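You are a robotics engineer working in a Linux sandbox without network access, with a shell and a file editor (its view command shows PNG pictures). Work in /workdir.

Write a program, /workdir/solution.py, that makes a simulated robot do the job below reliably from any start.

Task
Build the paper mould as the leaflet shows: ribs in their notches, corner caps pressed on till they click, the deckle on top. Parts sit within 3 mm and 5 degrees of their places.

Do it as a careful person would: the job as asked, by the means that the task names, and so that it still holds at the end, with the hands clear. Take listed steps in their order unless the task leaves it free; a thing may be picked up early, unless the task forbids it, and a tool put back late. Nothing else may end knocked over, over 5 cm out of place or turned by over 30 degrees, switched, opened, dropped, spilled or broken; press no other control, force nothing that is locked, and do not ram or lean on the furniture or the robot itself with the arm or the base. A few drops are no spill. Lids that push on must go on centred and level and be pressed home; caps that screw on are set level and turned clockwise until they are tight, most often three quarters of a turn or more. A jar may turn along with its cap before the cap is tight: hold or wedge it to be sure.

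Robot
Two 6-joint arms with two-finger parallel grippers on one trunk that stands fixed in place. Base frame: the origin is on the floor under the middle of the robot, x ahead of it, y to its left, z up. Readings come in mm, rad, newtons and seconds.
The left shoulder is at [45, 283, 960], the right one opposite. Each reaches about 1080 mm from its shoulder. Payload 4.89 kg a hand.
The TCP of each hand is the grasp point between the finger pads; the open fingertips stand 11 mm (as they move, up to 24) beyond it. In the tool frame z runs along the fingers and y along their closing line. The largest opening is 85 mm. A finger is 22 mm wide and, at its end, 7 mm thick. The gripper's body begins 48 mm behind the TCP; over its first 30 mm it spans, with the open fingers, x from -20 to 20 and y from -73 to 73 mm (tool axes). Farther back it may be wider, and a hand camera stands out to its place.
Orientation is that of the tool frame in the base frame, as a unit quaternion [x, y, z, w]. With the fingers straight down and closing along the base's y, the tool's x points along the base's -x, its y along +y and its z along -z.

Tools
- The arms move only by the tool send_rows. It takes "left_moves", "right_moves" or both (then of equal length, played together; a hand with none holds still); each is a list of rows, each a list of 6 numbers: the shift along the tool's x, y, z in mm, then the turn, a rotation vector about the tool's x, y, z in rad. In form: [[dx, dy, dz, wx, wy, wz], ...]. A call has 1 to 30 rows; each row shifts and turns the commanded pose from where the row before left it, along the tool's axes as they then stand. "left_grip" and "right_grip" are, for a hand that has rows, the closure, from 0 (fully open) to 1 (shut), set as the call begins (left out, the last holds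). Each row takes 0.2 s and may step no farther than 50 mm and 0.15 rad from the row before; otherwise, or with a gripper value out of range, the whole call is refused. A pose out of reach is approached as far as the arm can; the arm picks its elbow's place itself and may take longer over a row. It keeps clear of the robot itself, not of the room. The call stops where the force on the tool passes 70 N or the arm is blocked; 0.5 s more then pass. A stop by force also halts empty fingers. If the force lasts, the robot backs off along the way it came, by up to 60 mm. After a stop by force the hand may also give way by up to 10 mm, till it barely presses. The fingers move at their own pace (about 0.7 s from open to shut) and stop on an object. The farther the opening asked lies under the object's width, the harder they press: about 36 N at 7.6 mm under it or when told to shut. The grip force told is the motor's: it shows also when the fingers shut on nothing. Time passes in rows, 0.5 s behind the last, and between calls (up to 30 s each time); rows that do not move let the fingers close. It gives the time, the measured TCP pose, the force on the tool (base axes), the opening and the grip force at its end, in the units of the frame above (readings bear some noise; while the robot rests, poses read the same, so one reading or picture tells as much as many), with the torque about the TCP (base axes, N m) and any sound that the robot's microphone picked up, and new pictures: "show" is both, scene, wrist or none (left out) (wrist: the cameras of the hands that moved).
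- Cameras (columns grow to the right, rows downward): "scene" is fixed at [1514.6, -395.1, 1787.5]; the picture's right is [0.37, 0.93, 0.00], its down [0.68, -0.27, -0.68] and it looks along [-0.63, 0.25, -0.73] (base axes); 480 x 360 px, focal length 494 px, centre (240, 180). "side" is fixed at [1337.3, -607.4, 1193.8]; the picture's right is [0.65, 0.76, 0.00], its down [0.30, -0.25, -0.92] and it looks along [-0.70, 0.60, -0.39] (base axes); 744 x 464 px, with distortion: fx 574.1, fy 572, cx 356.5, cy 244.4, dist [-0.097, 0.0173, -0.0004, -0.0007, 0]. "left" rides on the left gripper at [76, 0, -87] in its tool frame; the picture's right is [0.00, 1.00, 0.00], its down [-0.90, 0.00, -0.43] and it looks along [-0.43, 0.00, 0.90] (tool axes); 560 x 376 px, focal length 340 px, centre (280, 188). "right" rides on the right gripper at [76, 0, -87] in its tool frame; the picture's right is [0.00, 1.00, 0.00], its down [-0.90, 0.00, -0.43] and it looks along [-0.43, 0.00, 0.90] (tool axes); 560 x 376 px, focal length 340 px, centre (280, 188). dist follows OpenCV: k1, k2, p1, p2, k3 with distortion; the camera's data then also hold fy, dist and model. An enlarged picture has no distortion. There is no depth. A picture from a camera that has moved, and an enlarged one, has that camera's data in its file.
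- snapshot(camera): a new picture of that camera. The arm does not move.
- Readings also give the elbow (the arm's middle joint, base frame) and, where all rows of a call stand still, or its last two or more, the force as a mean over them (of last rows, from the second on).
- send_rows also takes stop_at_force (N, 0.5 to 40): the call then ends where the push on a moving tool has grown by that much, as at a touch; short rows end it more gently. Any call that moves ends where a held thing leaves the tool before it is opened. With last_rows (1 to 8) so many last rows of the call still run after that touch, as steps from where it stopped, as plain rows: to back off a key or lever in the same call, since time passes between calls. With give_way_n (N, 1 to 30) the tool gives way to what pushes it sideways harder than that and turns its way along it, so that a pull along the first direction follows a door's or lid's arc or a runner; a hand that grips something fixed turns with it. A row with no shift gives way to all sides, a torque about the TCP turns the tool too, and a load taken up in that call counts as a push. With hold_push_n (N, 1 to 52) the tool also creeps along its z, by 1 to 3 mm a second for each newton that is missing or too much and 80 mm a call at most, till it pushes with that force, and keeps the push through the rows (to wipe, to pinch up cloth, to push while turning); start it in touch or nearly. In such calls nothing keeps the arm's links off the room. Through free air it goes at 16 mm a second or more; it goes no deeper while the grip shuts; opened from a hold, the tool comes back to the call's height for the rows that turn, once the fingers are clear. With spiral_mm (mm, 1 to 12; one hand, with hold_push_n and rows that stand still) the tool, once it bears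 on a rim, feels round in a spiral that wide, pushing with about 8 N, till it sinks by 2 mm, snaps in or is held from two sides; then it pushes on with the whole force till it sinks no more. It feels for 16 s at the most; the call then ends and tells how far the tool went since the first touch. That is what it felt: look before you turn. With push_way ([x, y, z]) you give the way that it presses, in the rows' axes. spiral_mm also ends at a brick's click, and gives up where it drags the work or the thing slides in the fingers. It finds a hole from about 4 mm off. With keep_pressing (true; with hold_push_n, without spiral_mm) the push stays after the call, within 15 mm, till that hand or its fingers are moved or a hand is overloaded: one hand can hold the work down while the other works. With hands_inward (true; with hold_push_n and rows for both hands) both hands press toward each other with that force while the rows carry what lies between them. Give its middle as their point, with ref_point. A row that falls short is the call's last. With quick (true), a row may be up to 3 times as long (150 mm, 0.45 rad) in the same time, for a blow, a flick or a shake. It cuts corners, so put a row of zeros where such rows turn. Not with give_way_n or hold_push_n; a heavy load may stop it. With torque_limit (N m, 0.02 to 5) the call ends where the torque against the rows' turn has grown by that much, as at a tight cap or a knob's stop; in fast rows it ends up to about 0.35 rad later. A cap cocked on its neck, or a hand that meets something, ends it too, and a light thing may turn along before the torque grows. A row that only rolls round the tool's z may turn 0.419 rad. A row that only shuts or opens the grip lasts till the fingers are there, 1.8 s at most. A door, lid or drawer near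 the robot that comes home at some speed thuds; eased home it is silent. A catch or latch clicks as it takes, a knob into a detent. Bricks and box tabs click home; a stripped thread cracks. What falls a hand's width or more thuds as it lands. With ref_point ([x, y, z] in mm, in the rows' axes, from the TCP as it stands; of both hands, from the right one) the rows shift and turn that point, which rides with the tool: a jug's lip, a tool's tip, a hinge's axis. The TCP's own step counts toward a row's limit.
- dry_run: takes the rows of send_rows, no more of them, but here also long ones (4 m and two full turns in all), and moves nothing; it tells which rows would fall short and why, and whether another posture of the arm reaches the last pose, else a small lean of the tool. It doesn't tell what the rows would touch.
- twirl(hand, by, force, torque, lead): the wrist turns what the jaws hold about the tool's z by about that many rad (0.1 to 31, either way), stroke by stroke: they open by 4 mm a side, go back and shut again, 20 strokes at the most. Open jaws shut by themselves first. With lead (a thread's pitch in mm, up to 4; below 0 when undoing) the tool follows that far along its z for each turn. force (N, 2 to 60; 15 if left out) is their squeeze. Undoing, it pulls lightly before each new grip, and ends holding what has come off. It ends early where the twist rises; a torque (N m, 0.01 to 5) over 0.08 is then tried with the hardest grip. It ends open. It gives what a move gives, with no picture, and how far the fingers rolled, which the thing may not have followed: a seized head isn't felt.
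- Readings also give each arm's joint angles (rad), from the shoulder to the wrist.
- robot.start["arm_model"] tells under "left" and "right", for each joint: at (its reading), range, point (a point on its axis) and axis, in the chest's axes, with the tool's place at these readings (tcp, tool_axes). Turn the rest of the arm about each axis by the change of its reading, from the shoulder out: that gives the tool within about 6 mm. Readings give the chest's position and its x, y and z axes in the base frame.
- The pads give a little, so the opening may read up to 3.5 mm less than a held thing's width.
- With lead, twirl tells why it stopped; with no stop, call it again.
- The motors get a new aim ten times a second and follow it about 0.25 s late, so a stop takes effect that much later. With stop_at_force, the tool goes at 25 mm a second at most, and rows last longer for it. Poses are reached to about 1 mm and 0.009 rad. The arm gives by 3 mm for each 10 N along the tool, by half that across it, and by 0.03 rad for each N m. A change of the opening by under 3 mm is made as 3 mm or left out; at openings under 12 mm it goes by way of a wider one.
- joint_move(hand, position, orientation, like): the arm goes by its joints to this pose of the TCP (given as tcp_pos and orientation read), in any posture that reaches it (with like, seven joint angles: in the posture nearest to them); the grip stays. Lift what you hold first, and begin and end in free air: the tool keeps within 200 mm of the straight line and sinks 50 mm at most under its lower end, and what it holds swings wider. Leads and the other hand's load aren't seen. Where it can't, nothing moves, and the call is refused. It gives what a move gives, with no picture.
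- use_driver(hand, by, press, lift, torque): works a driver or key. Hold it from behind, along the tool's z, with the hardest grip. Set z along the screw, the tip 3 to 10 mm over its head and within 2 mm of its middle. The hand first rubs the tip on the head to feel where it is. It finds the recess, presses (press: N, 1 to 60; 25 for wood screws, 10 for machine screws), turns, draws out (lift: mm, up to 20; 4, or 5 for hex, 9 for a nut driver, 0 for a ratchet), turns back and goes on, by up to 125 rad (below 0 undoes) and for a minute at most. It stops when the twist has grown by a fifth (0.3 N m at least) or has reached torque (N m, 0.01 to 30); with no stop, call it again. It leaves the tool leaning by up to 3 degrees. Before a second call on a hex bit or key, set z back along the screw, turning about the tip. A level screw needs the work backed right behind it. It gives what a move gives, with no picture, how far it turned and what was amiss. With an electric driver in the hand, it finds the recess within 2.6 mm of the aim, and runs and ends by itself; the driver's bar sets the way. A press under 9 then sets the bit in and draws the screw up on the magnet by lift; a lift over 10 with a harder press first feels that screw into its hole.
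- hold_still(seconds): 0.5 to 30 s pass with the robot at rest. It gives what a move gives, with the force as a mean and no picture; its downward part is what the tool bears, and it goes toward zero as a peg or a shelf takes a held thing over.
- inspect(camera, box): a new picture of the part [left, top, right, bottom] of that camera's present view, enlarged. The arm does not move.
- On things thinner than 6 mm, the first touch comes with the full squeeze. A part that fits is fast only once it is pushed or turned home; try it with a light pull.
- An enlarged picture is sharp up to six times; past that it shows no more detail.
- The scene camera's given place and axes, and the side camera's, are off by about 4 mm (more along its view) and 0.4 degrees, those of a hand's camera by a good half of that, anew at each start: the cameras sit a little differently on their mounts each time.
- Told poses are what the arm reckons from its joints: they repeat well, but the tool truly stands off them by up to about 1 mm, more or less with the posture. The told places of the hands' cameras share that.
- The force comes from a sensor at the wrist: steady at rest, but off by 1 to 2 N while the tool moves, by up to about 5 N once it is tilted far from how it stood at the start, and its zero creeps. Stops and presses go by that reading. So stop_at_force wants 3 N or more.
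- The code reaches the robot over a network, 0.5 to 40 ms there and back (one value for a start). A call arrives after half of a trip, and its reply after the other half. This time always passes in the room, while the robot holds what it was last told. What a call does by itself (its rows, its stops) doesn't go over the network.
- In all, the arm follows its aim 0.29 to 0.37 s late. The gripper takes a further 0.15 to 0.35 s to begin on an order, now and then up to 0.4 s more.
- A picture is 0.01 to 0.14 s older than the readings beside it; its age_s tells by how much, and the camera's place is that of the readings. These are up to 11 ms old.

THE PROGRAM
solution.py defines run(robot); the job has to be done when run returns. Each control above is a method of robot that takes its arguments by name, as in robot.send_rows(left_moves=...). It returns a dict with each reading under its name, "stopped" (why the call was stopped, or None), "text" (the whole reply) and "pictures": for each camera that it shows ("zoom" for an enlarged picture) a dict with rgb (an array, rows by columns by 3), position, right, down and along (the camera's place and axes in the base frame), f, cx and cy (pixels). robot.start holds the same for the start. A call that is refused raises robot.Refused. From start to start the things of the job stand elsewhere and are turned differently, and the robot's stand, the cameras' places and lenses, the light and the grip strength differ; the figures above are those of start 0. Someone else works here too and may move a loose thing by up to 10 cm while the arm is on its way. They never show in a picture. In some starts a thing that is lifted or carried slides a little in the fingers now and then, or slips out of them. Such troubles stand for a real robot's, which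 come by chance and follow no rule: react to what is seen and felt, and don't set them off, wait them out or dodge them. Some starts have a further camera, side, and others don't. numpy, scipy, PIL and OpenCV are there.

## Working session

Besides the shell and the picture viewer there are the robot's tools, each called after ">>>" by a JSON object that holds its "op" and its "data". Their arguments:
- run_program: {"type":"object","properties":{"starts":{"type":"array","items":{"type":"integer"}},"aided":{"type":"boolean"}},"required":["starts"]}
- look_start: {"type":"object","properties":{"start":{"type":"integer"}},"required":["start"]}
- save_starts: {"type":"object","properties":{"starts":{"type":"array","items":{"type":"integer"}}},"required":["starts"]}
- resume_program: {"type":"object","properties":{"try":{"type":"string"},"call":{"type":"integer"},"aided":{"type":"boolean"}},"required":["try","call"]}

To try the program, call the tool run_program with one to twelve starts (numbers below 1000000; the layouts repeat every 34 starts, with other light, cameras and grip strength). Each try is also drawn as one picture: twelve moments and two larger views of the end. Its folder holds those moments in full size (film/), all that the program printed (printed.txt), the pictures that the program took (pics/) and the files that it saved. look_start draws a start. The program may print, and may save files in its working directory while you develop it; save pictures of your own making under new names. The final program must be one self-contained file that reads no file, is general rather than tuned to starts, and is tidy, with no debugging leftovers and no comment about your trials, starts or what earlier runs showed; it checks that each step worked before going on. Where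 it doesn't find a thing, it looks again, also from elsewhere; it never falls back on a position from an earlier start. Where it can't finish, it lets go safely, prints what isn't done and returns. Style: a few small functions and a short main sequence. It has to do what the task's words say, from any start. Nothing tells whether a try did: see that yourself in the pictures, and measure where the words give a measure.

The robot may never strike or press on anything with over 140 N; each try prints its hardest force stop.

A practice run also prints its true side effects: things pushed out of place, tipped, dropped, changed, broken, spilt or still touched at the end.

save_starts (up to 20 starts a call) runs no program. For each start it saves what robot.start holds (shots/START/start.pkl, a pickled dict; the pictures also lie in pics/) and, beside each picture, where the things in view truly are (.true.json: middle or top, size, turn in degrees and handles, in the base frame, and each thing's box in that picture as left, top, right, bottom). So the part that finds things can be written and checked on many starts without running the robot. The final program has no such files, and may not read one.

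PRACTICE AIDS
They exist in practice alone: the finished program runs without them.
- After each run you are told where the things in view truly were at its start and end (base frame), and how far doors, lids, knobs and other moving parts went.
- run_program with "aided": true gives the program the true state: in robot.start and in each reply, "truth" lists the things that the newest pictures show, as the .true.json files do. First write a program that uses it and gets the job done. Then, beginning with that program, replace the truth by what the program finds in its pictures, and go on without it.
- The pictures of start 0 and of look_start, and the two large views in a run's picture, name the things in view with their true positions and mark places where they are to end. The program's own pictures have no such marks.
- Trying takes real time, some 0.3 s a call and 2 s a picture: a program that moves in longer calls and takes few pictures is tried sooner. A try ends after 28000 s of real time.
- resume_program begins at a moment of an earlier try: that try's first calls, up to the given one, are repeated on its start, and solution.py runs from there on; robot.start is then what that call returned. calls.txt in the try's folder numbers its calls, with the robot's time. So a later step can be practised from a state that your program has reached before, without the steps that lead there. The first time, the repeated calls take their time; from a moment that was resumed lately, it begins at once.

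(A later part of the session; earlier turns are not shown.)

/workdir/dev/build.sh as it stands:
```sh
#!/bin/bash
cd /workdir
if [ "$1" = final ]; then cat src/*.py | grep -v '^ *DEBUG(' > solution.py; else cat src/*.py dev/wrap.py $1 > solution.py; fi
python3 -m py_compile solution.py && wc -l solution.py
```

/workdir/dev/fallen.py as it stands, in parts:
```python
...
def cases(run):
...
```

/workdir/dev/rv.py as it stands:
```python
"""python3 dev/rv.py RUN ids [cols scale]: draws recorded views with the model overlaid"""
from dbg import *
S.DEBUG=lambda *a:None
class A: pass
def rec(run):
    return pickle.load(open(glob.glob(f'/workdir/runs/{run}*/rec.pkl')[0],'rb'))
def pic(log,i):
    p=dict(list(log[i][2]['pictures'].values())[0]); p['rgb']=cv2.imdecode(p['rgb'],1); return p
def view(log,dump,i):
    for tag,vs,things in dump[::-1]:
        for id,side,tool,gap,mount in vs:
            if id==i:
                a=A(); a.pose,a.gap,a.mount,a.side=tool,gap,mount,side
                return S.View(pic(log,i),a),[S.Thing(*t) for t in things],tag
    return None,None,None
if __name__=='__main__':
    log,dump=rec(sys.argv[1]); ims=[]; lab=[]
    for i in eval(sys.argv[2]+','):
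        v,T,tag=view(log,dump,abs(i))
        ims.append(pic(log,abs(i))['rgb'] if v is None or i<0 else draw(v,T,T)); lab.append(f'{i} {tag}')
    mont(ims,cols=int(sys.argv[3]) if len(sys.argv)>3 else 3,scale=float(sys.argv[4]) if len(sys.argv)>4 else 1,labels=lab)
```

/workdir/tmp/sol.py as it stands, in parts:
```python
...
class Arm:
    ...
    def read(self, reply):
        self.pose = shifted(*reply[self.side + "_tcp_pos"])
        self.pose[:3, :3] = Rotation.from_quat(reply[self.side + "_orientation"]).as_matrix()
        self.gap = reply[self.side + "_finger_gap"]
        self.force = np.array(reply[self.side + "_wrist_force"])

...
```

```bash
cd /workdir; cat src/e_handle.py
```

```text
# ---------------------------------------------------------------- picking up and setting down

GRIP_WIDTH = {"side rail": 22.0, "end rail": 22.0, "rib": 8.0, "cap": 13.0, "deckle": 22.0}
TIP_HEIGHTS = {"side rail": (7, 17), "end rail": (7, 17), "rib": (2.5, 9), "cap": (2.5, 6), "deckle": (2.5, 8)}
LEAD = {"side rail": 8.0, "end rail": 28.0, "rib": 18.0, "cap": 22.0, "deckle": 22.0, "screen": 18.0}
TOLERANCE = {"side rail": (0.4, 0.5), "end rail": (0.5, 0.6), "rib": (0.7, 0.3), "cap": (0.35, 0.35), "deckle": (0.8, 1.0)}
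APPROACH = [0, -4, -11, 0, 0, -0.03]
HELD_SPREAD = [3, 0.7, 0.7, 0.004, 0.02, 0.01]
FRAME_SPREAD = [2, 2, 1.2, 0.003, 0.003, 0.015]
LEVEL_SPREAD = [1, 1, 0.001, 0.00001, 0.00001, 0.01]
FINGER_PLAY, LOOK_HEIGHT = 5.0, 65.0
SPLAY = 0.055  # how far the tool strays away from the shoulder for each newton that it presses down


def grips(kind, plain):
    """Tool poses in the part's frame that take it, with their costs; plain ones are upright and central."""
    handles = {"cap": [(turned(z=k * np.pi / 6), 0) for k in range(6)], "side rail": [(np.eye(4), 68)],
               "deckle": [(shifted(x=s * PIN_X) @ turned(z=np.pi / 2), 34) for s in (-1, 1)]
               + [(shifted(y=s * PIN_Y), 51) for s in (-1, 1)]}.get(kind, [(np.eye(4), 51)])
    pitches = (0,) if plain else (0, -0.25, 0.25, -0.5, 0.5)
    rolls = (0, -0.15, 0.15, -0.3, 0.3, -0.45, 0.45) if kind == "rib" and not plain else (0,)
    styles = [(0, pitch, roll) for pitch in pitches for roll in rolls] + [(1, 0, 0)]
    poses, costs = [], []
    for (handle, length), flip, (shallow, pitch, roll) in itertools.product(handles, (0, np.pi), styles):
        height = TIP_HEIGHTS[kind][shallow] + 11 * abs(np.sin(pitch)) + 13 * abs(np.sin(roll))
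        tool = (turned(z=flip) @ shifted(0, -(11 - height) * np.tan(roll), height) @ FINGERS_DOWN @ turned(x=roll)
                @ turned(y=pitch) @ shifted(z=-fingertip_reach(0)))
        for along in np.arange(-length, length + 1, 17):
            if not plain or abs(along) <= length / 2:
                poses.append(handle @ shifted(x=along) @ tool)
                costs.append(abs(along) / 20 + 3 * abs(pitch) + 12 * abs(roll) + 4 * shallow
                             + (kind == "deckle" and length > 40))
    return np.array(poses), np.array(costs)


def squared(holds):
    """The holds once the pads have turned a rib, taken aslant, flat against them."""
    holds = np.asarray(holds)
    roll = np.arctan2(holds[..., 2, 1], holds[..., 1, 1])
    roll = np.where(np.abs(holds[..., 1, 1]) > 0.6, (roll + np.pi / 2) % np.pi - np.pi / 2, 0)
    turns = np.array([shifted(z=11) @ turned(x=-r) @ shifted(z=-11) for r in np.ravel(roll)])
    return turns.reshape(holds.shape) @ holds


def finger_room(poses, width, things):
    """For each tool pose, how far the fingers, opened round this width, stay from the things."""
    gap = width + 2 * FINGER_PLAY
    points = [[x, s * (gap / 2 + y), 24 - z] for s in (-1, 1) for x in (-11, -5, 0, 5, 11)
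              for y, z in ((0, 0), (8, 0), (8, 5), (15, 7), (15, 16), (15, 25))]
    points = apply(poses, points)
    return np.min([thing.distance(points).min(1) for thing in things] + [np.full(len(poses), 99.0)], axis=0)


def grip_costs(bench, arm, thing, pose, holds):
    """What speaks against each of these holds of the thing lying at this pose."""
    tools = levelled(pose) @ holds
    room = finger_room(tools, GRIP_WIDTH[thing.kind], [part for part in bench.parts if part is not thing])
    able = arm.can_take(tools, 12) & arm.can_take(raised(tools, LOOK_HEIGHT), 8) & (room > -1.5)
    return np.where(able, np.maximum(5 - room, 0) ** 2 / 6 + 0.1 * np.abs(arm.posture(tools)[1]), np.inf)


def plan_move(bench, thing, pose, goals, plain):
    """The best arm, hold and index of the goal for taking the thing there from this pose, or None."""
    holds, costs = grips(thing.kind, plain)
    best, least, gripped = None, np.inf, squared(holds)
    for arm in bench.arms:
        start = costs + bench.whim(len(costs)) + grip_costs(bench, arm, thing, pose, holds) + 0.5 * arm.parked
        for index, goal in enumerate(goals if np.isfinite(start).any() else ()):
            total = start + grip_costs(bench, arm, thing, goal, gripped)
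            total += 0.2 * abs(yaw_of(np.linalg.inv(pose) @ goal))
            if total.min() < least:
                best, least = (arm, holds[total.argmin()], index), total.min()
    return best


def refit(bench, thing, view):
    """Measures a loose part anew, near where it was last seen."""
    search([thing], [view], bench.parts, 4.0, (0, 1) if thing.kind == "cap" else (0, 1, 5))
    fitting = fit([thing], [view], bench.parts, LYING_SPREAD)
    DEBUG("refit", thing, fitting, view)
    if fitting < (0.35 if thing.kind == "screen" else 0.5):
        raise Trouble(f"the {thing.kind} is no longer where it was")


def check_hold(arm):
    if abs(arm.gap - GRIP_WIDTH[arm.held.kind]) > 4:
        raise Trouble(f"the {arm.held.kind} is not in the fingers")


def measure_held(bench, arm, views):
    """Finds how the part sits in the fingers, also after it has slid in them."""
    check_hold(arm)
    thing, pads, trials = arm.held, arm.pose @ shifted(z=11), []
    for reach, axes in ((0, ()), (2.5, (0, 1, 2)), (3, (0, 2, 4)), (8, (0, 2, 4))):
        thing.pose = arm.load
        if reach:
            search([thing], views[:1], [], reach, axes, pads)
        trials.append((fit([thing], views, bench.parts, HELD_SPREAD, (2, 1.5, 1, 0.6, 0.4), pads), thing.pose))
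        if reach and max(trial[0] for trial in trials) > 0.7:
            break
    fitting, thing.pose = max(trials, key=lambda trial: trial[0])
    DEBUG("held", thing, [t[0] for t in trials], step_between(arm.load, thing.pose), views)
    if fitting < 0.4:
        raise Trouble(f"the {thing.kind} does not sit in the fingers")
    arm.grip = np.linalg.inv(thing.pose) @ arm.pose


def frame_middle(bench):
    return bench.built["labelled side rail"].pose @ shifted(y=PIN_Y)


def measure_frame(bench, views, extra=()):
    """Measures the parts in place anew, as one body."""
    if bench.built:
        built, middle = [*bench.built.values(), *extra], frame_middle(bench)
        level = lying(*middle[:2, 3], bench.table + MAT_THICKNESS + 1, yaw_of(middle))
        move_together(built, middle, step_between(middle, level))
        search(built, views[:1], bench.parts, 3.0, pivot=level)
        fitting = fit(built, views, bench.parts, FRAME_SPREAD, (2, 1.5, 1, 0.6, 0.4), frame_middle(bench))
        DEBUG("frame", fitting, step_between(middle, frame_middle(bench)), views)
        if fitting < 0.35:
            raise Trouble("the frame is no longer where it was")


def measure_pin(bench, seat, views):
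    """Measures the pin at this seat by itself, and shifts the frame to suit."""
    pin = Thing("pin", seat)
    fitting = fit([pin], views, [part for part in bench.loose if part.kind == "cap"], LEVEL_SPREAD)
    DEBUG("pin", fitting, step_between(seat, pin.pose))
    if fitting > 0.5:
        move_together(bench.built.values(), seat, step_between(seat, pin.pose) * [1, 1, 0, 0, 0, 0])


def grasp(bench, arm, thing, hold):
    width = GRIP_WIDTH[thing.kind]
    arm.travel(raised(levelled(thing.pose) @ hold, LOOK_HEIGHT))
    refit(bench, thing, arm.view())
    arm.catch_up()
    goal = levelled(thing.pose) @ hold
    others = [part for part in bench.parts if part is not thing]
    arm.set_gap(width + 2 * np.clip(finger_room(goal[None], width, others)[0] + FINGER_PLAY - 1, 2.5, FINGER_PLAY))
    arm.slide(raised(goal, 40))
    if arm.slide(goal, 5.0, stop_at_force=7):
        raise Trouble(f"the fingers met something on the way to the {thing.kind}")
    arm.set_gap(0)
    off = step_between(goal, arm.pose)
    arm.held, arm.grip, arm.origin = thing, squared(hold) @ stepped(off * [1, 0, 1, 0, 1, 0]), goal
    DEBUG("gripped", thing, arm.gap, off)
    check_hold(arm)


def way_clear(thing, other, way, gap):
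    """The shift along this way that leaves the gap, as seen from above, between the thing and the other."""
    shifts = np.arange(45)[:, None] * unit(way * [1, 1, 0])
    return next((s for s in shifts if other.plan_distance(thing.outline + s).min() >= gap), shifts[-1])


def pick(bench, arm, thing, hold):
    """Takes the part, draws it out from under the screen's edge if need be, and lifts it."""
    bench.at_hand, screen = thing, bench.loose_screen
    grasp(bench, arm, thing, hold)
    out = way_clear(thing, screen, thing.place - screen.place, 3) if screen else np.zeros(3)
    if out.any():
        arm.slide(shifted(*out) @ arm.aim, 3.0)
    arm.rise(15, 8.0)
    check_hold(arm)


def let_go(arm):
    arm.set_gap(min(arm.gap + 2 * FINGER_PLAY, 85))
    if arm.held:
        arm.held.pose = arm.load
    arm.held = None
    arm.rise(LOOK_HEIGHT, 12.0)
    arm.set_gap(85)


def put_back(arm):
    """Sets what the hand still holds down where it came from, and opens the hand."""
    DEBUG("put back", arm.pose, arm.gap, arm.view())
    if arm.held and arm.gap > 3:
        arm.travel(raised(arm.origin, 30), 25.0)
        arm.rise(-33, 1.5, stop_at_force=4)
    let_go(arm)


def lower(arm, goal, force=4):
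    """Lowers the held part till it meets something; gives how far above the goal it then is."""
    depth = arm.load[2, 3] - goal[2, 3]
    stopped = arm.rise(-depth - 2.5 - force / 4, 1.5, stop_at_force=force)
    short = arm.load[2, 3] - goal[2, 3]
    DEBUG("lowered", short, stopped, arm.force, step_between(goal, arm.load))
    return short


def free_spots(bench, thing, avoid):
    """Poses on the bare table or the mat where the thing could lie clear of that ground; the best first."""
    main = bench.nearest_arm(bench.mat.place)
    places = bench.plan.points[::8, ::8].reshape(-1, 3) - [0, 0, 8]
    places = places[(bench.room_at(places) > 15) | (thing.kind == "deckle")]
    places = places[main.can_take([shifted(*p + 80 * UP) @ FINGERS_DOWN for p in places], 40)]
    yaws = yaw_of(thing.pose) + np.pi / 8 * np.arange(-3, 5) * (thing.kind != "cap")
    poses = np.array([turned(z=yaw) for yaw in np.unique(yaws)])[None].repeat(len(places), 0)
    poses[..., :3, 3] = places[:, None]
    poses = poses.reshape(-1, 4, 4)
    outline = Thing(thing.kind, np.eye(4)).outline[::2]
    poses = poses[bench.room_at(apply(poses, outline)).min(1) > 12]
    points = apply(poses, outline)
    off_mat = bench.mat.plan_distance(points)
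    poses[off_mat.max(1) < 0, 2, 3] += MAT_THICKNESS
    room = np.min([other.plan_distance(points).min(1) - 14 * (other.kind == "screen")
                   for other in [avoid] + bench.parts if other is not thing], axis=0)
    turn = np.abs(np.cross(poses[:, :3, 0], thing.pose[:3, 0])[:, 2])
    cost = np.linalg.norm(poses[:, :3, 3] - thing.place, axis=1) + 40 * turn + 40 * np.maximum(24 - room, 0)
    usable = (room > 14) & ((off_mat.min(1) > 2) | (off_mat.max(1) < 0))
    return poses[usable][np.argsort(cost[usable])]


def set_aside(bench, thing, avoid=None):
    """Lays a loose part on a free spot from which it can later be taken to the mat; tells if it could."""
    on_mat = [bench.mat.pose @ shifted(z=30) @ turned(z=k * np.pi / 2) for k in range(4)]
    for spot in free_spots(bench, thing, avoid or bench.site)[::3][:80]:
        move = plan_move(bench, thing, thing.pose, [spot], False)
        if move and plan_move(bench, thing, spot, on_mat, True):
            arm, hold, _ = move
            DEBUG("aside", thing, spot, arm.side, hold)
            pick(bench, arm, thing, hold)
            arm.travel(raised(spot @ arm.grip, 15), 30.0)
            measure_held(bench, arm, [arm.view()])
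            lower(arm, spot)
            let_go(arm)
            thing.pose = lying(*thing.place[:2], spot[2, 3], yaw_of(thing.pose))
            refit(bench, thing, arm.view())
            return True
    return False


def sight(bench, arm, seat, close):
    """Measures the held part and, unless that hides it, the frame in the same pictures."""
    views = [arm.view()]
    if close:
        length = arm.held.shape.half[0] - 10 if arm.held.kind != "cap" else 0
        ends = apply(raised(seat(), 18), [[s * length, 0, 0] for s in (-1, 1)])
        views.append(arm.view(min(ends, key=lambda p: np.linalg.norm(p - views[0].camera[:3, 3])), 2.5))
    measure_held(bench, arm, views)
    if arm.held.kind != "deckle":
        measure_frame(bench, views)
    if close and arm.held.kind == "cap":
        measure_pin(bench, seat(), views[1:])


def misfit(arm, seat):
    """The level step from the held part to its seat, and its size in parts of what is allowed."""
    miss = step_between(levelled(arm.load), seat) * [1, 1, 0, 0, 0, 1]
    along, across = TOLERANCE[arm.held.kind]
    return miss, max(abs(miss[0]) / along, (abs(miss[1]) + abs(miss[5]) * (arm.held.radius - 8)) / across)


def align(bench, arm, seat):
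    """Brings the held part over its seat, always arriving the same way, till it is seen to be in line."""
    trim = np.zeros(6)
    for attempt in range(20):
        aim = raised(seat() @ stepped(trim), LEAD[arm.held.kind]) @ arm.grip
        if arm.follow(glide(arm.aim, aim @ stepped(APPROACH), 15) + [raised(aim, h) for h in (9, 6, 3, 0)]):
            raise Trouble(f"the {arm.held.kind} was lost over its place")
        check_hold(arm)
        miss, size = misfit(arm, seat())
        trim += 0.7 * miss
        DEBUG("settle", attempt, miss, size)
        if size < 1 + 0.05 * attempt or attempt == 0:
            sight(bench, arm, seat, True)
            DEBUG("align", attempt, *misfit(arm, seat()))
            if misfit(arm, seat())[1] < 1 + 0.05 * attempt:
                return


def insert(bench, arm, seat):
    """Lowers the held part into its seat; where it meets a rim, lifts it and lines it up anew."""
    kind = arm.held.kind
    for _ in range(3 if kind == "deckle" else 6):
        align(bench, arm, seat)
        short = lower(arm, seat(), 5 if kind in ("rib", "side rail") else 9)
        check_hold(arm)
        if short < (4.5 if kind == "cap" else 3):
            return
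        arm.rise(max(LEAD[kind] - short, 6), 6.0)
    raise Trouble(f"the {kind} does not go into its place")


def press_cap(bench, seat):
    """Presses the cap with the shut fingertips till it clicks."""
    top = lying(*seat[:3, 3], 0) @ shifted(z=CAP_HEIGHT + fingertip_reach(0))
    turns = np.array([top @ turned(z=k * np.pi / 6) @ FINGERS_DOWN for k in range(12)])
    ways = [(arm, pose) for arm in bench.arms for pose in turns[arm.can_take(turns, 5) & arm.can_take(raised(turns, 20), 5)]]
    if not ways:
        raise Trouble("neither arm can press the cap")
    arm, touch = max(ways, key=lambda way: way[1][:3, 0] @ way[0].aim[:3, 0] - 3 * way[0].parked)
    arm.set_gap(0)
    arm.travel(raised(touch, 8), 20.0)
    arm.rise(-12, 1.5, stop_at_force=5)
    DEBUG("touch", step_between(touch, arm.pose), arm.force)
    touch, inward = arm.aim, unit((arm.base - seat[:3, 3]) * [1, 1, 0])
    for force in (25, 40, 52, 52):
        if not bench.clicked():
            braced = shifted(*inward * SPLAY * force) @ touch
            arm.follow(glide(arm.aim, braced, 1.0, count=3) + [braced] * 4, hold_push_n=force)
            DEBUG("pressed", force, step_between(touch, arm.pose), arm.force, bench.heard[-1])
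    arm.follow(glide(arm.aim, raised(touch, 10), 4.0) + glide(raised(touch, 10), raised(touch, LOOK_HEIGHT), 20.0))
    arm.set_gap(85)
    arm.catch_up()
    if not bench.clicked():
        raise Trouble("the cap does not click")


def seat_turns(kind):
    """The turns about the upright with which a part fits its seat just as well."""
    return [turned(z=turn) for turn in {"side rail": [0], "cap": np.arange(12) * np.pi / 6}.get(kind, [0, np.pi])]


def move_to_seat(bench, thing, seat):
    return plan_move(bench, thing, thing.pose, seat @ seat_turns(thing.kind), thing.kind != "deckle")


def fit_in(bench, thing, seat):
    """Takes a loose part to its seat."""
    move = move_to_seat(bench, thing, seat())
    if not move:
        raise Trouble(f"no hold takes the {thing.kind} to its place")
    arm, hold, index = move
    DEBUG("fit in", thing, arm.side, hold)

    def goal():
        return seat() @ seat_turns(thing.kind)[index]

    if thing.kind == "deckle":
        arm.travel(raised(goal() @ hold, 55))
        measure_frame(bench, [arm.view()])
    pick(bench, arm, thing, hold)
    arm.travel(raised(goal() @ arm.grip, 55), 30.0)
    sight(bench, arm, goal, False)
    insert(bench, arm, goal)
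    let_go(arm)
    thing.pose = lying(*thing.place[:2], goal()[2, 3], yaw_of(thing.pose))


def offset_from(thing, seat):
    """How far the thing's farthest point lies from where it would in the seat, seen from above."""
    points = thing.shape.solid.reshape(-1, 3) * (thing.kind != "cap")
    offsets = apply(thing.pose, points) - apply(seat @ seat_turns(thing.kind), points)
    return np.linalg.norm(offsets[..., :2], axis=2).max(1).min()


def frame_views(bench, detail=None):
    """A view down on the mat, or on a detail there, and enlarged ones; by the arm that is at work if it can."""
    for arm in sorted(bench.arms, key=lambda arm: (arm.parked, np.linalg.norm(arm.base - bench.mat.place))):
        views = bench.look_at(arm, bench.mat.place + 20 * UP if detail is None else detail, 260)
        if views and detail is not None:
            return views + [arm.view(detail, 3.0)]
        if views:
            return views + [arm.view(point, 2.0) for point in apply(bench.mat.pose, [[-60, 0, 20], [60, 0, 20]])]
    raise Trouble("neither arm can look at the mat")


def measure_singly(bench, part, views, reach):
    """Measures where one part in place lies; tells if it is there at all."""
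    old = part.pose
    search([part], views, bench.parts, reach, (0, 1) if part.kind == "cap" else (0, 1, 5))
    fitting = fit([part], views, bench.parts, LEVEL_SPREAD if bench.built else FRAME_SPREAD)
    DEBUG("  single", part, fitting, step_between(old, part.pose))
    return fitting > 0.5


def is_seated(bench, part, seat):
    """Looks down on the frame, measures it anew and tells if this part is in its seat."""
    views = frame_views(bench, part.place if part.kind == "cap" else None)
    measure_frame(bench, views, [part])
    for other in bench.built.values() if bench.loose_screen not in (None, part) else ():
        measure_singly(bench, other, views, 1.0)
    there = measure_singly(bench, part, views, 2.0)
    DEBUG("placed", part, there, offset_from(part, seat()), views)
    return there and offset_from(part, seat()) < 2.5


def find_frame(bench):
    """Measures the frame after a knock; side rails that are not yet joined count as loose if they are gone."""
    if bench.built:
        views, rails = frame_views(bench), list(bench.built.items())[:2]
        search(list(bench.built.values()), views[:1], bench.parts, 15.0, pivot=frame_middle(bench))
        for name, rail in rails[::-1] if "screen" not in bench.built else ():
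            search([rail], views[:1], bench.parts, 8.0)
            if not measure_singly(bench, rail, views, 2.0) and "end rail 1" not in bench.built:
                bench.built = dict(rails[:rails.index((name, rail))])
        measure_frame(bench, views)


def true_up(bench, rail, seat):
    """Slides the plain side rail back to its seat if it has been pushed out of line."""
    for _ in range(3):
        move = offset_from(rail, seat()) > 2 and plan_move(bench, rail, rail.pose, [seat()], True)
        if move:
            arm, hold, _ = move
            DEBUG("true up", offset_from(rail, seat()))
            before = rail.pose
            grasp(bench, arm, rail, hold)
            arm.slide(seat() @ np.linalg.inv(before) @ arm.aim, 1.0, stop_at_force=10)
            let_go(arm)
            find_frame(bench)
```

```bash
cd /workdir; cat src/f_main.py; cat dev/fallen.py; cat dev/ed.py
```

```text
# ---------------------------------------------------------------- the screen, carried between both hands

SCREEN_GAP, SCREEN_TIPS, SCREEN_SQUEEZE = 62.0, 4.0, 14.0
SCREEN_SPREAD = [2, 2, 1, 0.01, 0.01, 0.02]
SCREEN_PLAY, SCREEN_ROOM = 3.5, 31.0


def screen_holds():
    """Pairs of tool poses in the screen's frame, with the fingers' narrow sides at two opposite edges."""
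    for lean, (turn, half) in itertools.product((0, -0.15, 0.15), ((np.pi / 2, 80), (0, 105), (np.pi, 105))):
        height = fingertip_reach(SCREEN_GAP) - SCREEN_TIPS - 28 * abs(lean)
        yield np.array([turned(z=turn) @ turned(x=lean) @ turned(z=side) @ shifted(half + 11, 0, height)
                        @ turned(z=np.pi) @ FINGERS_DOWN for side in (0, np.pi)])


def screen_way(start, seat):
    """The stops of the screen from where it lies to above its seat."""
    above = raised(seat, LEAD["screen"] + 8)
    lifted = raised(start, above[2, 3] - start[2, 3])
    return [lifted, lying((lifted[0, 3] + above[0, 3]) / 2, *above[1:3, 3], yaw_of(above)), above]


def edge_room(tools, things):
    """How far the fingers stay from the things as they come down beside the screen's edges."""
    return finger_room(tools @ shifted(x=SCREEN_PLAY), SCREEN_GAP - 2 * FINGER_PLAY, things).min()


def clear_edges(bench, screen, tools):
    for part in list(bench.loose):
        if part is not screen and edge_room(tools, [part]) < 4 and not set_aside(bench, part):
            raise Trouble(f"a {part.kind} is in the way of the screen")
    bench.at_hand = screen


def push_screen_back(bench):
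    """Slides the screen back on its rest where it leaves too little room beside the frame."""
    screen = bench.loose_screen
    if not screen or bench.site.plan_distance(screen.outline).min() > SCREEN_ROOM - 3:
        return
    edges = [tool for hold in itertools.islice(screen_holds(), 2) for tool in hold]
    edge = min(edges, key=lambda tool: np.linalg.norm((screen.pose @ tool)[:3, 3] - bench.mat.place))
    push = way_clear(screen, bench.site, -(screen.pose @ edge)[:3, 0], SCREEN_ROOM)
    ways = [(arm, edge @ shifted(x=SCREEN_PLAY) @ turned(z=flip)) for flip in (0, np.pi) for arm in bench.arms[::-1]]
    ways = [(arm, tool) for arm, tool in ways
            if arm.can_take([shifted(*s) @ screen.pose @ tool for s in (0 * UP, LOOK_HEIGHT * UP, push)]).all()]
    if not ways:
        raise Trouble("neither arm can push the screen back")
    arm, tool = ways[0]
    DEBUG("push", screen, push, arm.side, tool)
    clear_edges(bench, screen, screen.pose @ edge[None])
    arm.travel(raised(screen.pose @ tool, LOOK_HEIGHT))
    arm.set_gap(SCREEN_GAP)
    refit(bench, screen, arm.view())
    arm.slide(raised(levelled(screen.pose) @ tool, 25))
    stopped = arm.rise(-25, 4.0, stop_at_force=7) or arm.slide(shifted(*push + SCREEN_PLAY * unit(push)) @ arm.aim, 3.0)
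    arm.slide(shifted(*-2 * unit(push)) @ arm.aim)
    arm.rise(LOOK_HEIGHT)
    arm.set_gap(85)
    if stopped:
        raise Trouble("the fingers met something beside the screen")
    screen.pose = shifted(*push) @ screen.pose
    refit(bench, screen, arm.view())


def screen_hold_cost(bench, screen, seat, hold):
    stops = [raised(screen.pose, LOOK_HEIGHT), screen.pose] + screen_way(screen.pose, seat) + [raised(seat, 5)]
    way = np.array([pose for a, b in zip(stops, stops[1:]) for pose in glide(a, b, 30)])
    paths = [way @ tool @ shifted(x=SCREEN_PLAY) for tool in hold]
    left, right = (arm.posture(path)[2] for arm, path in zip(bench.arms, paths))
    apart = np.linalg.norm(left[:, :, None, :3] - right[:, None, :, :3], axis=3) - left[:, :, None, 3] - right[:, None, :, 3]
    room = edge_room(screen.pose @ hold, bench.built.values())
    if room < 1 or apart.min() < 20 or not all(arm.can_take(path).all() for arm, path in zip(bench.arms, paths)):
        return np.inf
    leaflet = min((bench.leaflet_gap(balls[..., :3]) - balls[..., 3]).min() for balls in (left, right))
    return max(0, 25 - leaflet) / 10 + 50 * (1 + hold[0, 2, 2]) + abs(hold[0, 0, 3]) / 200


def move_both(bench, goals, pace, **options):
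    count = max(len(glide(arm.aim, goal, pace)) for arm, goal in zip(bench.arms, goals))
    return bench.send({arm: glide(arm.aim, goal, pace, count=count) for arm, goal in zip(bench.arms, goals)}, **options)


def carry_screen(bench, screen, poses):
    """Carries the screen through these poses, the hands pressing on its edges."""
    for i in range(0, len(poses), 30):
        changes = np.array(poses[i:i + 30]) @ np.linalg.inv(screen.pose)
        bench.send({arm: list(changes @ arm.aim) for arm in bench.arms}, hold_push_n=SCREEN_SQUEEZE, hands_inward=True)
        screen.pose = changes[-1] @ screen.pose
        left, right = bench.arms
        width = np.linalg.norm(left.pose[:3, 3] - right.pose[:3, 3]) - 22
        DEBUG("carry", width, left.force, right.force)
        if np.abs(2 * screen.shape.half - width).min() > 3.5:
            raise Trouble("the hands have no hold on the screen")


def sight_screen(bench, screen, seat):
    """Each camera measures the two holes and pins on its side; gives the move that brings them in line."""
    holes, pins = [], []
    for arm in bench.arms:
        near = sorted(([x, y, 0] for x, y in CORNERS), key=lambda p: np.linalg.norm(apply(screen.pose, p) - arm.pose[:3, 3]))[:2]
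        views = [arm.view()] + [arm.view(point, 3.0) for point in apply(screen.pose, near)]
        search([screen], views[:1], [], 3.0)
        fitting = fit([screen], views, bench.parts, SCREEN_SPREAD)
        DEBUG("screen", screen, fitting, views)
        if fitting < 0.4:
            raise Trouble("the screen has slipped")
        measure_frame(bench, views)
        holes.extend(apply(screen.pose, near))
        pins.extend(apply(seat(), near))
    DEBUG("holes", (np.array(pins) - holes)[:, :2].ravel())
    change = level_change(holes, pins)
    return change, np.linalg.norm(apply(change, holes) - holes, axis=1).max()


def level_change(points, goals):
    """The level shift and turn that best take the points to their goals."""
    a, b = (np.array(p)[:, 0] + 1j * np.array(p)[:, 1] for p in (points, goals))
    turn = np.angle(np.vdot(a - a.mean(), b - b.mean()))
    shift = b.mean() - a.mean() * np.exp(1j * turn)
    return lying(shift.real, shift.imag, 0, turn)


def thread_screen(bench, screen, seat):
    """Lines the held screen up over the pins and lowers it on to them, as far as the fingertips allow."""
    def sink(depth):
        carry_screen(bench, screen, glide(screen.pose, raised(screen.pose, -depth), 1.0, count=3))
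        return sum(arm.force[2] for arm in bench.arms)

    for attempt in range(12):
        change, error = sight_screen(bench, screen, seat)
        height = screen.place[2] - seat()[2, 3]
        over = raised(change @ screen.pose, LEAD["screen"] - height)
        if attempt and error < 0.5 + 0.1 * attempt:
            free = sum(arm.force[2] for arm in bench.arms)
            borne = sink(height - 8.5) - free
            DEBUG("threaded", height, borne)
            if borne < 8:
                tips = min(arm.pose[2, 3] for arm in bench.arms) - fingertip_reach(SCREEN_GAP)
                sink(max(tips - seat()[2, 3] - 1.5, 1.5))
                return
        carry_screen(bench, screen, glide(screen.pose, over, 2.0, count=4))
    raise Trouble("the screen does not go on to the pins")


def lay_screen(bench, screen, seat):
    screen.pose = levelled(screen.pose @ turned(z=np.pi * (np.cos(yaw_of(screen.pose) - yaw_of(seat())) < 0)))
    hold = min(screen_holds(), key=partial(screen_hold_cost, bench, screen, seat()))
    if np.isinf(screen_hold_cost(bench, screen, seat(), hold)):
        raise Trouble("no hold takes the screen to its place")
    DEBUG("screen hold", list(hold))
    beside = hold @ shifted(x=SCREEN_PLAY)
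    clear_edges(bench, screen, np.vstack([screen.pose @ hold, raised(seat(), 5) @ hold]))
    for arm, tool in zip(bench.arms, beside):
        arm.travel(raised(screen.pose @ tool, LOOK_HEIGHT), together=arm is bench.arms[1])
        arm.set_gap(SCREEN_GAP)
    for arm in bench.arms:
        refit(bench, screen, arm.view())
    origin = screen.pose = levelled(screen.pose)
    move_both(bench, raised(origin @ beside, 25), 20.0)
    if move_both(bench, origin @ beside, 4.0, stop_at_force=7):
        raise Trouble("the fingers met something on the way to the screen")
    try:
        carry_screen(bench, screen, [origin] * 8)
        for stop in screen_way(origin, seat()):
            carry_screen(bench, screen, glide(screen.pose, stop, 4.0))
        thread_screen(bench, screen, seat)
    finally:
        move_both(bench, [arm.aim @ shifted(x=9) for arm in bench.arms], 2.0)
        move_both(bench, [raised(arm.aim, LOOK_HEIGHT) for arm in bench.arms], 20.0)
        for arm in bench.arms:
            arm.set_gap(85)
            arm.catch_up()
    screen.pose = seat()


# ---------------------------------------------------------------- the leaflet's steps

def leaflet_steps(bench):
    """Kind and seat of each part in turn, by name; a seat follows the side rails as last measured."""
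    def on_rails(x, height=0.0):
        first, second = bench.built["labelled side rail"], bench.built["plain side rail"]
        return np.array([apply(first.pose, [x, 0, height]), apply(second.pose, [-x, 0, height])])

    def across(x, height):
        a, b = on_rails(x, height)
        return lying(*(a + b) / 2, np.arctan2(b[1] - a[1], b[0] - a[0]))

    def on_pins(height):
        pins = np.vstack([on_rails(x, height) for x in (-PIN_X, PIN_X)])
        return raised(level_change(CORNERS, pins), pins[:, 2].mean())

    top = FRAME_HEIGHT + SCREEN_THICKNESS
    steps = [("labelled side rail", "side rail", lambda: bench.mat.pose @ shifted(0, -PIN_Y, MAT_THICKNESS)),
             ("plain side rail", "side rail",
              lambda: levelled(bench.built["labelled side rail"].pose) @ shifted(y=2 * PIN_Y) @ turned(z=np.pi))]
    steps += [(f"end rail {i + 1}", "end rail", partial(across, x, 0)) for i, x in enumerate((-PIN_X, PIN_X))]
    steps += [(f"rib {i + 1}", "rib", partial(across, x, NOTCH_FLOOR)) for i, x in enumerate(NOTCHES)]
    steps += [("screen", "screen", partial(on_pins, FRAME_HEIGHT))]
    steps += [(f"cap {i + 1}", "cap", lambda x=x, y=y: shifted(*on_rails(x, top)[int(y > 0)])) for i, (x, y) in enumerate(CORNERS)]
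    steps += [("deckle", "deckle", partial(on_pins, top))]
    return {name: (kind, seat) for name, kind, seat in steps}


def clear_site(bench, keep, seat):
    """Lays aside the loose parts, but for this one, that are in the way of its seat or of later ones."""
    place = Thing(keep.kind, seat)
    for _ in range(2):
        others = [part for part in bench.loose if part is not keep and part.kind != "screen"]
        for part in others:
            if place.plan_distance(part.outline).min() < 16:
                if not set_aside(bench, part) and bench.site.plan_distance(part.outline).min() < 2:
                    set_aside(bench, part, place)
            elif part.kind != keep.kind and bench.site.plan_distance(part.outline).min() < 20:
                set_aside(bench, part)
    for part in others:
        if place.plan_distance(part.outline).min() < 2:
            raise Trouble(f"a {part.kind} lies in the way and cannot be moved")


def choose_part(bench, name, kind, seat):
    """The loose part to fit next: one that can go straight to the seat, if need be after it is laid down anew."""
    if not any(part.kind == kind for part in bench.loose):
        bench.find_missing_parts()
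    choice = sorted([part for part in bench.loose if part.kind == kind], key=lambda part: offset_from(part, seat))
    if not choice:
        raise Trouble(f"no loose {kind} is in sight")
    if name == "labelled side rail":
        choice = [bench.labelled_rail()]
    clear_site(bench, choice[0], seat)
    for part in choice:
        if kind == "screen" or offset_from(part, seat) < 2 or move_to_seat(bench, part, seat):
            return part
    for part in choice:
        if set_aside(bench, part):
            return part
    raise Trouble(f"no hold takes a {kind} to its place")


def do_step(bench, steps, name):
    kind, seat = steps[name]
    if kind == "end rail":
        true_up(bench, bench.built["plain side rail"], steps["plain side rail"][1])
    part = choose_part(bench, name, kind, seat())
    clear_site(bench, part, seat())
    if len(bench.built) < 2:
        push_screen_back(bench)
    bench.at_hand = part
    if offset_from(part, seat()) > 2:
        (lay_screen if kind == "screen" else fit_in)(bench, part, seat)
    if kind == "cap" and not bench.clicked():
        press_cap(bench, seat())
    if not is_seated(bench, part, seat):
        raise Trouble(f"the {kind} is not in its place")
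    bench.loose.remove(part)
    bench.built[name], bench.at_hand, bench.setbacks = part, None, 0
    bench.heard.clear()


def free_hands(bench):
    for arm in bench.arms:
        if not arm.parked:
            put_back(arm)


def came_to_rest_in(bench, kind, seat):
    """Tells if a part that is not accounted for has ended up in this seat, and notes it if so."""
    part = Thing(kind, seat())
    bench.loose.append(part)
    try:
        if is_seated(bench, part, seat):
            return True
    except Trouble:
        pass
    bench.loose.remove(part)
    return False


def take_stock(bench, kind, seat):
    """After a setback: frees the hands, then finds the frame and the part that was being handled."""
    free_hands(bench)
    part, bench.at_hand = bench.at_hand, None
    doubted = [other for other in bench.loose if other is part or other.kind == kind and bench.setbacks > 1]
    bench.loose = [other for other in bench.loose if other not in doubted]
    near_seat = part and part.kind == kind and offset_from(part, seat()) < 15
    if not (near_seat and came_to_rest_in(bench, kind, seat)):
        find_frame(bench)
    if bench.missing():
        bench.find_missing_parts(near=part and part.place)


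def build(bench, steps):
    """Does the steps in their order, taking stock and trying again after each setback."""
    failed = None
    for _ in range(3 * len(steps)):
        try:
            if failed:
                take_stock(bench, *steps[failed])
            failed = next((name for name in steps if name not in bench.built), None)
            if failed is None:
                return
            DEBUG("STEP", failed)
            do_step(bench, steps, failed)
            failed = None
        except Trouble as trouble:
            DEBUG("TROUBLE", trouble)
            print(f"{failed}: {trouble}")
            bench.setbacks += 1
            if bench.setbacks > 4:
                return


def run(robot):
    bench = Bench(robot)
    DEBUG("bench", bench)
    steps = leaflet_steps(bench)
    try:
        overview = bench.find_workplace()
        bench.find_missing_parts(overview + bench.calibrate_cameras(overview))
        bench.map_ground()
        build(bench, steps)
    except (Trouble, robot.Refused) as trouble:
        print("Stopped:", trouble)
    try:
        free_hands(bench)
        for arm in bench.arms:
            arm.park()
    except (Trouble, robot.Refused) as trouble:
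        print("The arms are not parked:", trouble)
    undone = [name for name in steps if name not in bench.built]
    print("Not done: " + ", ".join(undone) if undone else "The mould is built.")
"""rebuilds the near views after a setback from a recorded run"""
from rv import *
import re
def P(*a):
    print(*[f"{x:.2f}" if isinstance(x,float) else (f"{x[:3,3].round(1)}{S.Rotation.from_matrix(x[:3,:3]).as_euler('xyz',degrees=True).round(1)}" if isinstance(x,np.ndarray) else (re.sub(r'np\.float\d+\(([-\d]+\.?\d?\d?)[\de-]*\)|(\d\.\d\d)\d+',r'\1\2',str(x)))) for x in a])
def views_of(log,dump,ids):
    out=[]
    for i in ids:
        side=log[i][1]['camera']; j=max(k for k in range(i) if log[k][0]=='send_rows'); r=log[j][2]
        st=log[0][2]; m=st['arm_model'][side]; tool=S.shifted(*st[side+'_tcp_pos']); tool[:3,:3]=S.Rotation.from_matrix(np.transpose(m['tool_axes'])).as_matrix()
        told=np.linalg.inv(tool)@S.camera_pose(st['pictures'][side])
        st6=np.array(re.findall(r'\[([^\]\[]*\|[^\]]*)\]',CAL)[side=='right'].replace('|',' ').split(),float)*[1,1,1,.001,.001,.001]
        mount=([told@S.stepped(st6)]+[v[4] for t,vs,th in dump for v in vs if v[1]==side])[-1]
        a=A(); a.side=side; a.mount=mount; a.gap=r[side+'_finger_gap']; a.pose=S.shifted(*r[side+'_tcp_pos']); p=pic(log,i)
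        a.pose[:3,:3]=(S.camera_pose(p)@np.linalg.inv(told))[:3,:3]
        px=np.vstack([pic(log,k)['rgb'].reshape(-1,3)[::7] for k in range(1,20) if log[k][0]=='snapshot' and log[k][1]['camera']==side]).astype(float)
        a.table_blue=np.median(px[S.warmth(px/150)<np.percentile(S.warmth(px/150),12)],0)
        v=S.View(p,a); v.id=i; out.append(v)
    return out
def cases(run):
    log,dump=rec(run); L=open(glob.glob(f'/workdir/runs/{run}*/log.txt')[0]).read().split('\n')
    global CAL; CAL=[l for l in L if ' calibration ' in l][0]
    for n,l in enumerate(L):
        if ' TROUBLE ' in l and ('left the tool' in l or 'lost' in l or 'does not go' in l):
            g=[m for m in L[:n] if ' gripped ' in m][-1]; kind=re.search(r'<([a-z ]+) \[',g)[1]
            fr=[m for m in L[n:] if re.match(r'#\d+ (frame|loose) ',m)][0]; i0=int(re.match(r'#(\d+)',fr)[1])
            pb=[m for m in L[n:] if 'put back' in m][0]; ip=int(re.match(r'#(\d+)',pb)[1])
            if ' loose ' in fr: i0=ip
            ids=[i for i in range(i0+1,i0+30) if log[i][0]=='snapshot'][:4]
            ds=[d for d in dump if max(v[0] for v in d[1])<=i0][-1]
            things=[S.Thing(*t) for t in ds[2]]
            near=np.array(re.search(r'P\[([^\]]*)\]',pb)[1].split(),float)
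            if ' loose ' in fr: things.remove(min([t for t in things if t.kind==kind],key=lambda t:np.linalg.norm(t.place-near)))
            table=np.median([t.place[2] for t in things if t.kind in('cap','deckle','rib')])
            mat=S.Thing('mat',S.shifted(*np.array(re.search(r'calibration \S+ P\[([^\]]*)\]','\n'.join(L))[1].split(),float)))
            yield kind,near,views_of(log,dump,ids),things+[mat],mat.place[2]
if __name__=='__main__':
    S.DEBUG=P; ims=[]
    import time
    for run in sys.argv[1:]:
        for kind,near,views,things,table in list(cases(run))[:3]:
            if kind not in S.LIES: continue
            print('==',run,kind,near,[v.id for v in views]); t0=time.time()
            s,bar=S.find_fallen(kind,near,views,things,table)
            P('->',s,bar and bar.roll,bar and bar.pose,time.time()-t0)
            v=S.best_views(bar,views,1)[0] if bar else views[0]
            ims.append(draw(v,[bar] if bar else [],things))
    mont(ims,cols=3,scale=0.9)
class F:
    def __init__(s, name): s.p = '/workdir/src/' + name + '.py'; s.s = open(s.p).read()
    def sub(s, a, b):
        assert s.s.count(a) == 1, (s.p, a, s.s.count(a))
        s.s = s.s.replace(a, b); return s
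    def cut(s, a, b, new):
        assert s.s.count(a) == 1, (s.p, a, s.s.count(a))
        i = s.s.index(a); j = s.s.index(b, i + 1) if b else len(s.s)
        s.s = s.s[:i] + new + s.s[j:]; return s
    def add(s, new): s.s += new; return s
def save(*fs):
    for f in fs: open(f.p, 'w').write(f.s)
    print("saved")
```

```bash
cd /workdir/dev; python3 - <<'EOF'
s=open('fallen.py').read()
s=s.replace("fr=[m for m in L[n:] if re.match(r'#\\d+ (frame|loose) ',m)][0]; i0","fr=([m for m in L[n:] if re.match(r'#\\d+ (frame|loose) ',m)]+[None])[0]\n            if fr is None: return\n            i0")
s=s.replace("list(cases(run))[:3]","itertools.islice(cases(run),3)").replace("import re\n","import re, itertools\n")
open('fallen.py','w').write(s)
EOF
cd /workdir; dev/build.sh; cd dev; timeout 550 python3 fallen.py 022_start123 023_start129 023_start131 023_start133 2>&1 | cut -c1-220
```

```text
1810 solution.py
== 022_start123 end rail [520.5  46.  818.4] [67, 69, 71, 73]
places [(0.78, 492.5, 20.0, -1.44), (0.76, 492.5, 22.0, -1.44), (0.72, 492.5, 24.0, -1.44), (0.41, 528.5, 218.0, 2.22)]
lies [(0, 0.64), (1, 0.85), (1, 0.58), (2, 0.60)] [492.5  23.4 741.2][  0.2  -0.  -81. ]
lies [(0, 0.64), (1, 0.85), (1, 0.58), (2, 0.59)] [492.5  23.3 741.2][  0.2  -0.  -81. ]
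lies [(0, 0.64), (1, 0.85), (1, 0.58), (2, 0.60)] [492.5  23.3 741.2][  0.2  -0.  -81. ]
lies [(0, 0.53), (1, 0.56), (1, 0.27), (2, 0.35)] [528.8 219.4 738.5][ 2.8 -0.   0.9]
-> 0.85 1 [492.5  23.3 741.2][  0.2  -0.  -81. ] 2.37
== 022_start123 end rail [506.8 -29.5 812. ] [237, 239, 241, 243]
places [(0.79, 538.8, 144.5, 0.12), (0.74, 536.8, 144.5, 0.12), (0.67, 538.8, 144.5, 0.12), (0.41, 466.8, 128.5, 0.25)]
lies [(0, 0.65), (1, 0.77), (1, 0.57), (2, 0.61)] [537.8 145.  739.2][ 0.6 -0.1  8.6]
lies [(0, 0.65), (1, 0.77), (1, 0.57), (2, 0.61)] [537.8 145.  739.2][ 0.6 -0.1  8.6]
lies [(0, 0.65), (1, 0.77), (1, 0.57), (2, 0.61)] [537.8 145.  739.2][ 0.6 -0.1  8.6]
lies [(0, 0.42), (1, 0.32), (1, 0.34), (2, 0.30)] [469.4 134.6 739.6][0.6 0.4 8.6]
-> 0.78 1 [537.8 145.  739.2][ 0.6 -0.1  8.6] 2.35
== 022_start123 end rail [507.3 -29.2 811.1] [334, 336, 338, 340]
places [(0.78, 537.3, 144.8, 0.12), (0.74, 537.3, 144.8, 0.12), (0.66, 537.3, 144.8, 0.12), (0.42, 471.3, 128.8, 0.25)]
lies [(0, 0.63), (1, 0.77), (1, 0.55), (2, 0.60)] [537.1 144.4 739.2][0.6 0.  8.7]
lies [(0, 0.63), (1, 0.77), (1, 0.55), (2, 0.60)] [537.1 144.4 739.2][0.6 0.  8.7]
lies [(0, 0.63), (1, 0.77), (1, 0.55), (2, 0.60)] [537.1 144.4 739.2][0.6 0.  8.7]
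lies [(0, 0.41), (1, 0.34), (1, 0.33), (2, 0.28)] [469.3 134.1 740.1][0.5 0.8 8.7]
-> 0.78 1 [537.1 144.4 739.2][0.6 0.  8.7] 2.60
== 023_start129 rib [718.7 147.2 819.2] [230, 232, 234, 236]
places [(0.95, 718.7, 207.2, -0.03), (0.83, 722.7, 205.2, -0.03), (0.77, 720.7, 207.2, -0.03), (0.76, 718.7, 207.2, -0.03)]
lies [(0, 0.55), (1, 0.96)] [719.6 206.3 740.2][-0.5 -0.  -1.4]
lies [(0, 0.55), (1, 0.96)] [719.6 206.3 740.2][-0.5 -0.  -1.4]
lies [(0, 0.55), (1, 0.96)] [719.6 206.3 740.2][-0.5 -0.  -1.4]
lies [(0, 0.55), (1, 0.96)] [719.6 206.3 740.2][-0.5 -0.  -1.4]
-> 0.96 1 [719.6 206.3 740.2][-0.5 -0.  -1.4] 2.30
== 023_start131 end rail [532.8 -20.5 824. ] [145, 147, 149, 151]
places [(0.73, 538.8, 23.5, 0.50), (0.70, 542.8, 25.5, 0.56), (0.60, 548.8, 23.5, 0.69), (0.48, 540.8, 31.5, 0.50)]
lies [(0, 0.92), (1, 0.63), (1, 0.33), (2, 0.58)] [542.5  24.1 759.2][ 0.4 19.5 33.3]
lies [(0, 0.92), (1, 0.71), (1, 0.57), (2, 0.51)] [542.5  24.1 759.2][ 0.4 19.5 33.3]
lies [(0, 0.92), (1, 0.65), (1, 0.62), (2, 0.51)] [542.5  24.1 759.2][ 0.3 19.5 33.3]
lies [(0, 0.93), (1, 0.71), (1, 0.32), (2, 0.62)] [542.5  24.1 759.2][ 0.3 19.5 33.3]
-> 0.93 0 [542.5  24.1 759.2][ 0.3 19.5 33.3] 3.40
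== 023_start131 end rail [695.  -80.2 810.5] [308, 310, 312, 314]
places [(0.59, 549.0, 57.80, 0.56), (0.55, 553.0, 61.80, 0.56), (0.53, 549.0, 57.80, 0.56)]
lies [(0, 0.70), (1, 0.68), (1, 0.67), (2, 0.62)] [548.9  58.7 740.9][-0.4  0.4 31.4]
lies [(0, 0.70), (1, 0.68), (1, 0.64), (2, 0.62)] [549.   58.7 740.9][-0.5  0.4 31.4]
lies [(0, 0.70), (1, 0.68), (1, 0.67), (2, 0.62)] [548.9  58.7 740.9][-0.4  0.4 31.4]
-> 0.70 0 [548.9  58.7 740.9][-0.4  0.4 31.4] 2.13
== 023_start131 end rail [628.9 -28.6 825.2] [333, 335, 337, 339]
places [(0.60, 568.9, 23.40, 0.56), (0.59, 566.9, 21.40, 0.56), (0.59, 564.9, 25.40, 0.50), (0.50, 572.9, 17.40, 0.69)]
lies [(0, 0.45), (1, 0.53), (1, 0.48), (2, 0.43)] [570.6  21.4 760.4][-1.6 10.9 34.6]
lies [(0, 0.45), (1, 0.51), (1, 0.48), (2, 0.43)] [567.   19.  761.4][-1.4 11.  34.6]
lies [(0, 0.46), (1, 0.5), (1, 0.56), (2, 0.43)] [568.5  19.9 755.2][   1.1  -12.4 -145.4]
lies [(0, 0.45), (1, 0.50), (1, 0.48), (2, 0.50)] [567.   19.  761.4][-1.4 11.  34.6]
-> 0.57 1 [568.5  19.9 755.2][   1.1  -12.4 -145.4] 5.16
== 023_start133 rib [ 816.9 -101.8  826.5] [278, 280, 282, 284]
places [(0.92, 870.9, -143.8, -0.84), (0.85, 870.9, -143.8, -0.76), (0.78, 870.9, -143.8, -0.76), (0.70, 870.9, -143.8, -0.84)]
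lies [(0, 0.30), (1, 0.80)] [ 871.6 -145.   740.9][ -0.1   1.  -46.5]
lies [(0, 0.30), (1, 0.80)] [ 871.6 -145.   740.9][ -0.1   1.  -46.5]
lies [(0, 0.30), (1, 0.80)] [ 871.6 -145.   740.9][ -0.1   1.  -46.5]
lies [(0, 0.30), (1, 0.80)] [ 871.6 -145.   740.9][ -0.1   1.  -46.5]
-> 0.80 1 [ 871.6 -145.   740.9][ -0.1   1.  -46.5] 2.76
Traceback (most recent call last):
  File "/workdir/dev/fallen.py", line 50, in <module>
    mont(ims,cols=3,scale=0.9)
    ~~~~^^^^^^^^^^^^^^^^^^^^^^
  File "/workdir/dev/mont.py", line 13, in mont
    W.save(out)
    ~~~~~~^^^^^
FileNotFoundError: [Errno 2] No such file or directory: 'tmp/a.png'
```

```bash
cd /workdir; timeout 550 python3 dev/fallen.py 022_start123 023_start129 023_start131 023_start133 2>&1 | grep -E '^(==|->)' | cut -c1-160; timeout 300 python3 - <<'EOF'
from PIL import Image
print(Image.open('/workdir/tmp/a.png').size)
EOF
```

```text
== 022_start123 end rail [520.5  46.  818.4] [67, 69, 71, 73]
-> 0.85 1 [492.5  23.3 741.2][  0.2  -0.  -81. ] 2.49
== 022_start123 end rail [506.8 -29.5 812. ] [237, 239, 241, 243]
-> 0.78 1 [537.8 145.  739.2][ 0.6 -0.1  8.6] 3.10
== 022_start123 end rail [507.3 -29.2 811.1] [334, 336, 338, 340]
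-> 0.78 1 [537.1 144.4 739.2][0.6 0.  8.7] 3.56
== 023_start129 rib [718.7 147.2 819.2] [230, 232, 234, 236]
-> 0.96 1 [719.6 206.3 740.2][-0.5 -0.  -1.4] 2.37
== 023_start131 end rail [532.8 -20.5 824. ] [145, 147, 149, 151]
-> 0.93 0 [542.5  24.1 759.2][ 0.3 19.5 33.3] 3.00
== 023_start131 end rail [695.  -80.2 810.5] [308, 310, 312, 314]
-> 0.70 0 [548.9  58.7 740.9][-0.4  0.4 31.4] 2.25
== 023_start131 end rail [628.9 -28.6 825.2] [333, 335, 337, 339]
-> 0.57 1 [568.5  19.9 755.2][   1.1  -12.4 -145.4] 3.81
== 023_start133 rib [ 816.9 -101.8  826.5] [278, 280, 282, 284]
-> 0.80 1 [ 871.6 -145.   740.9][ -0.1   1.  -46.5] 2.27
(1512, 1014)
```

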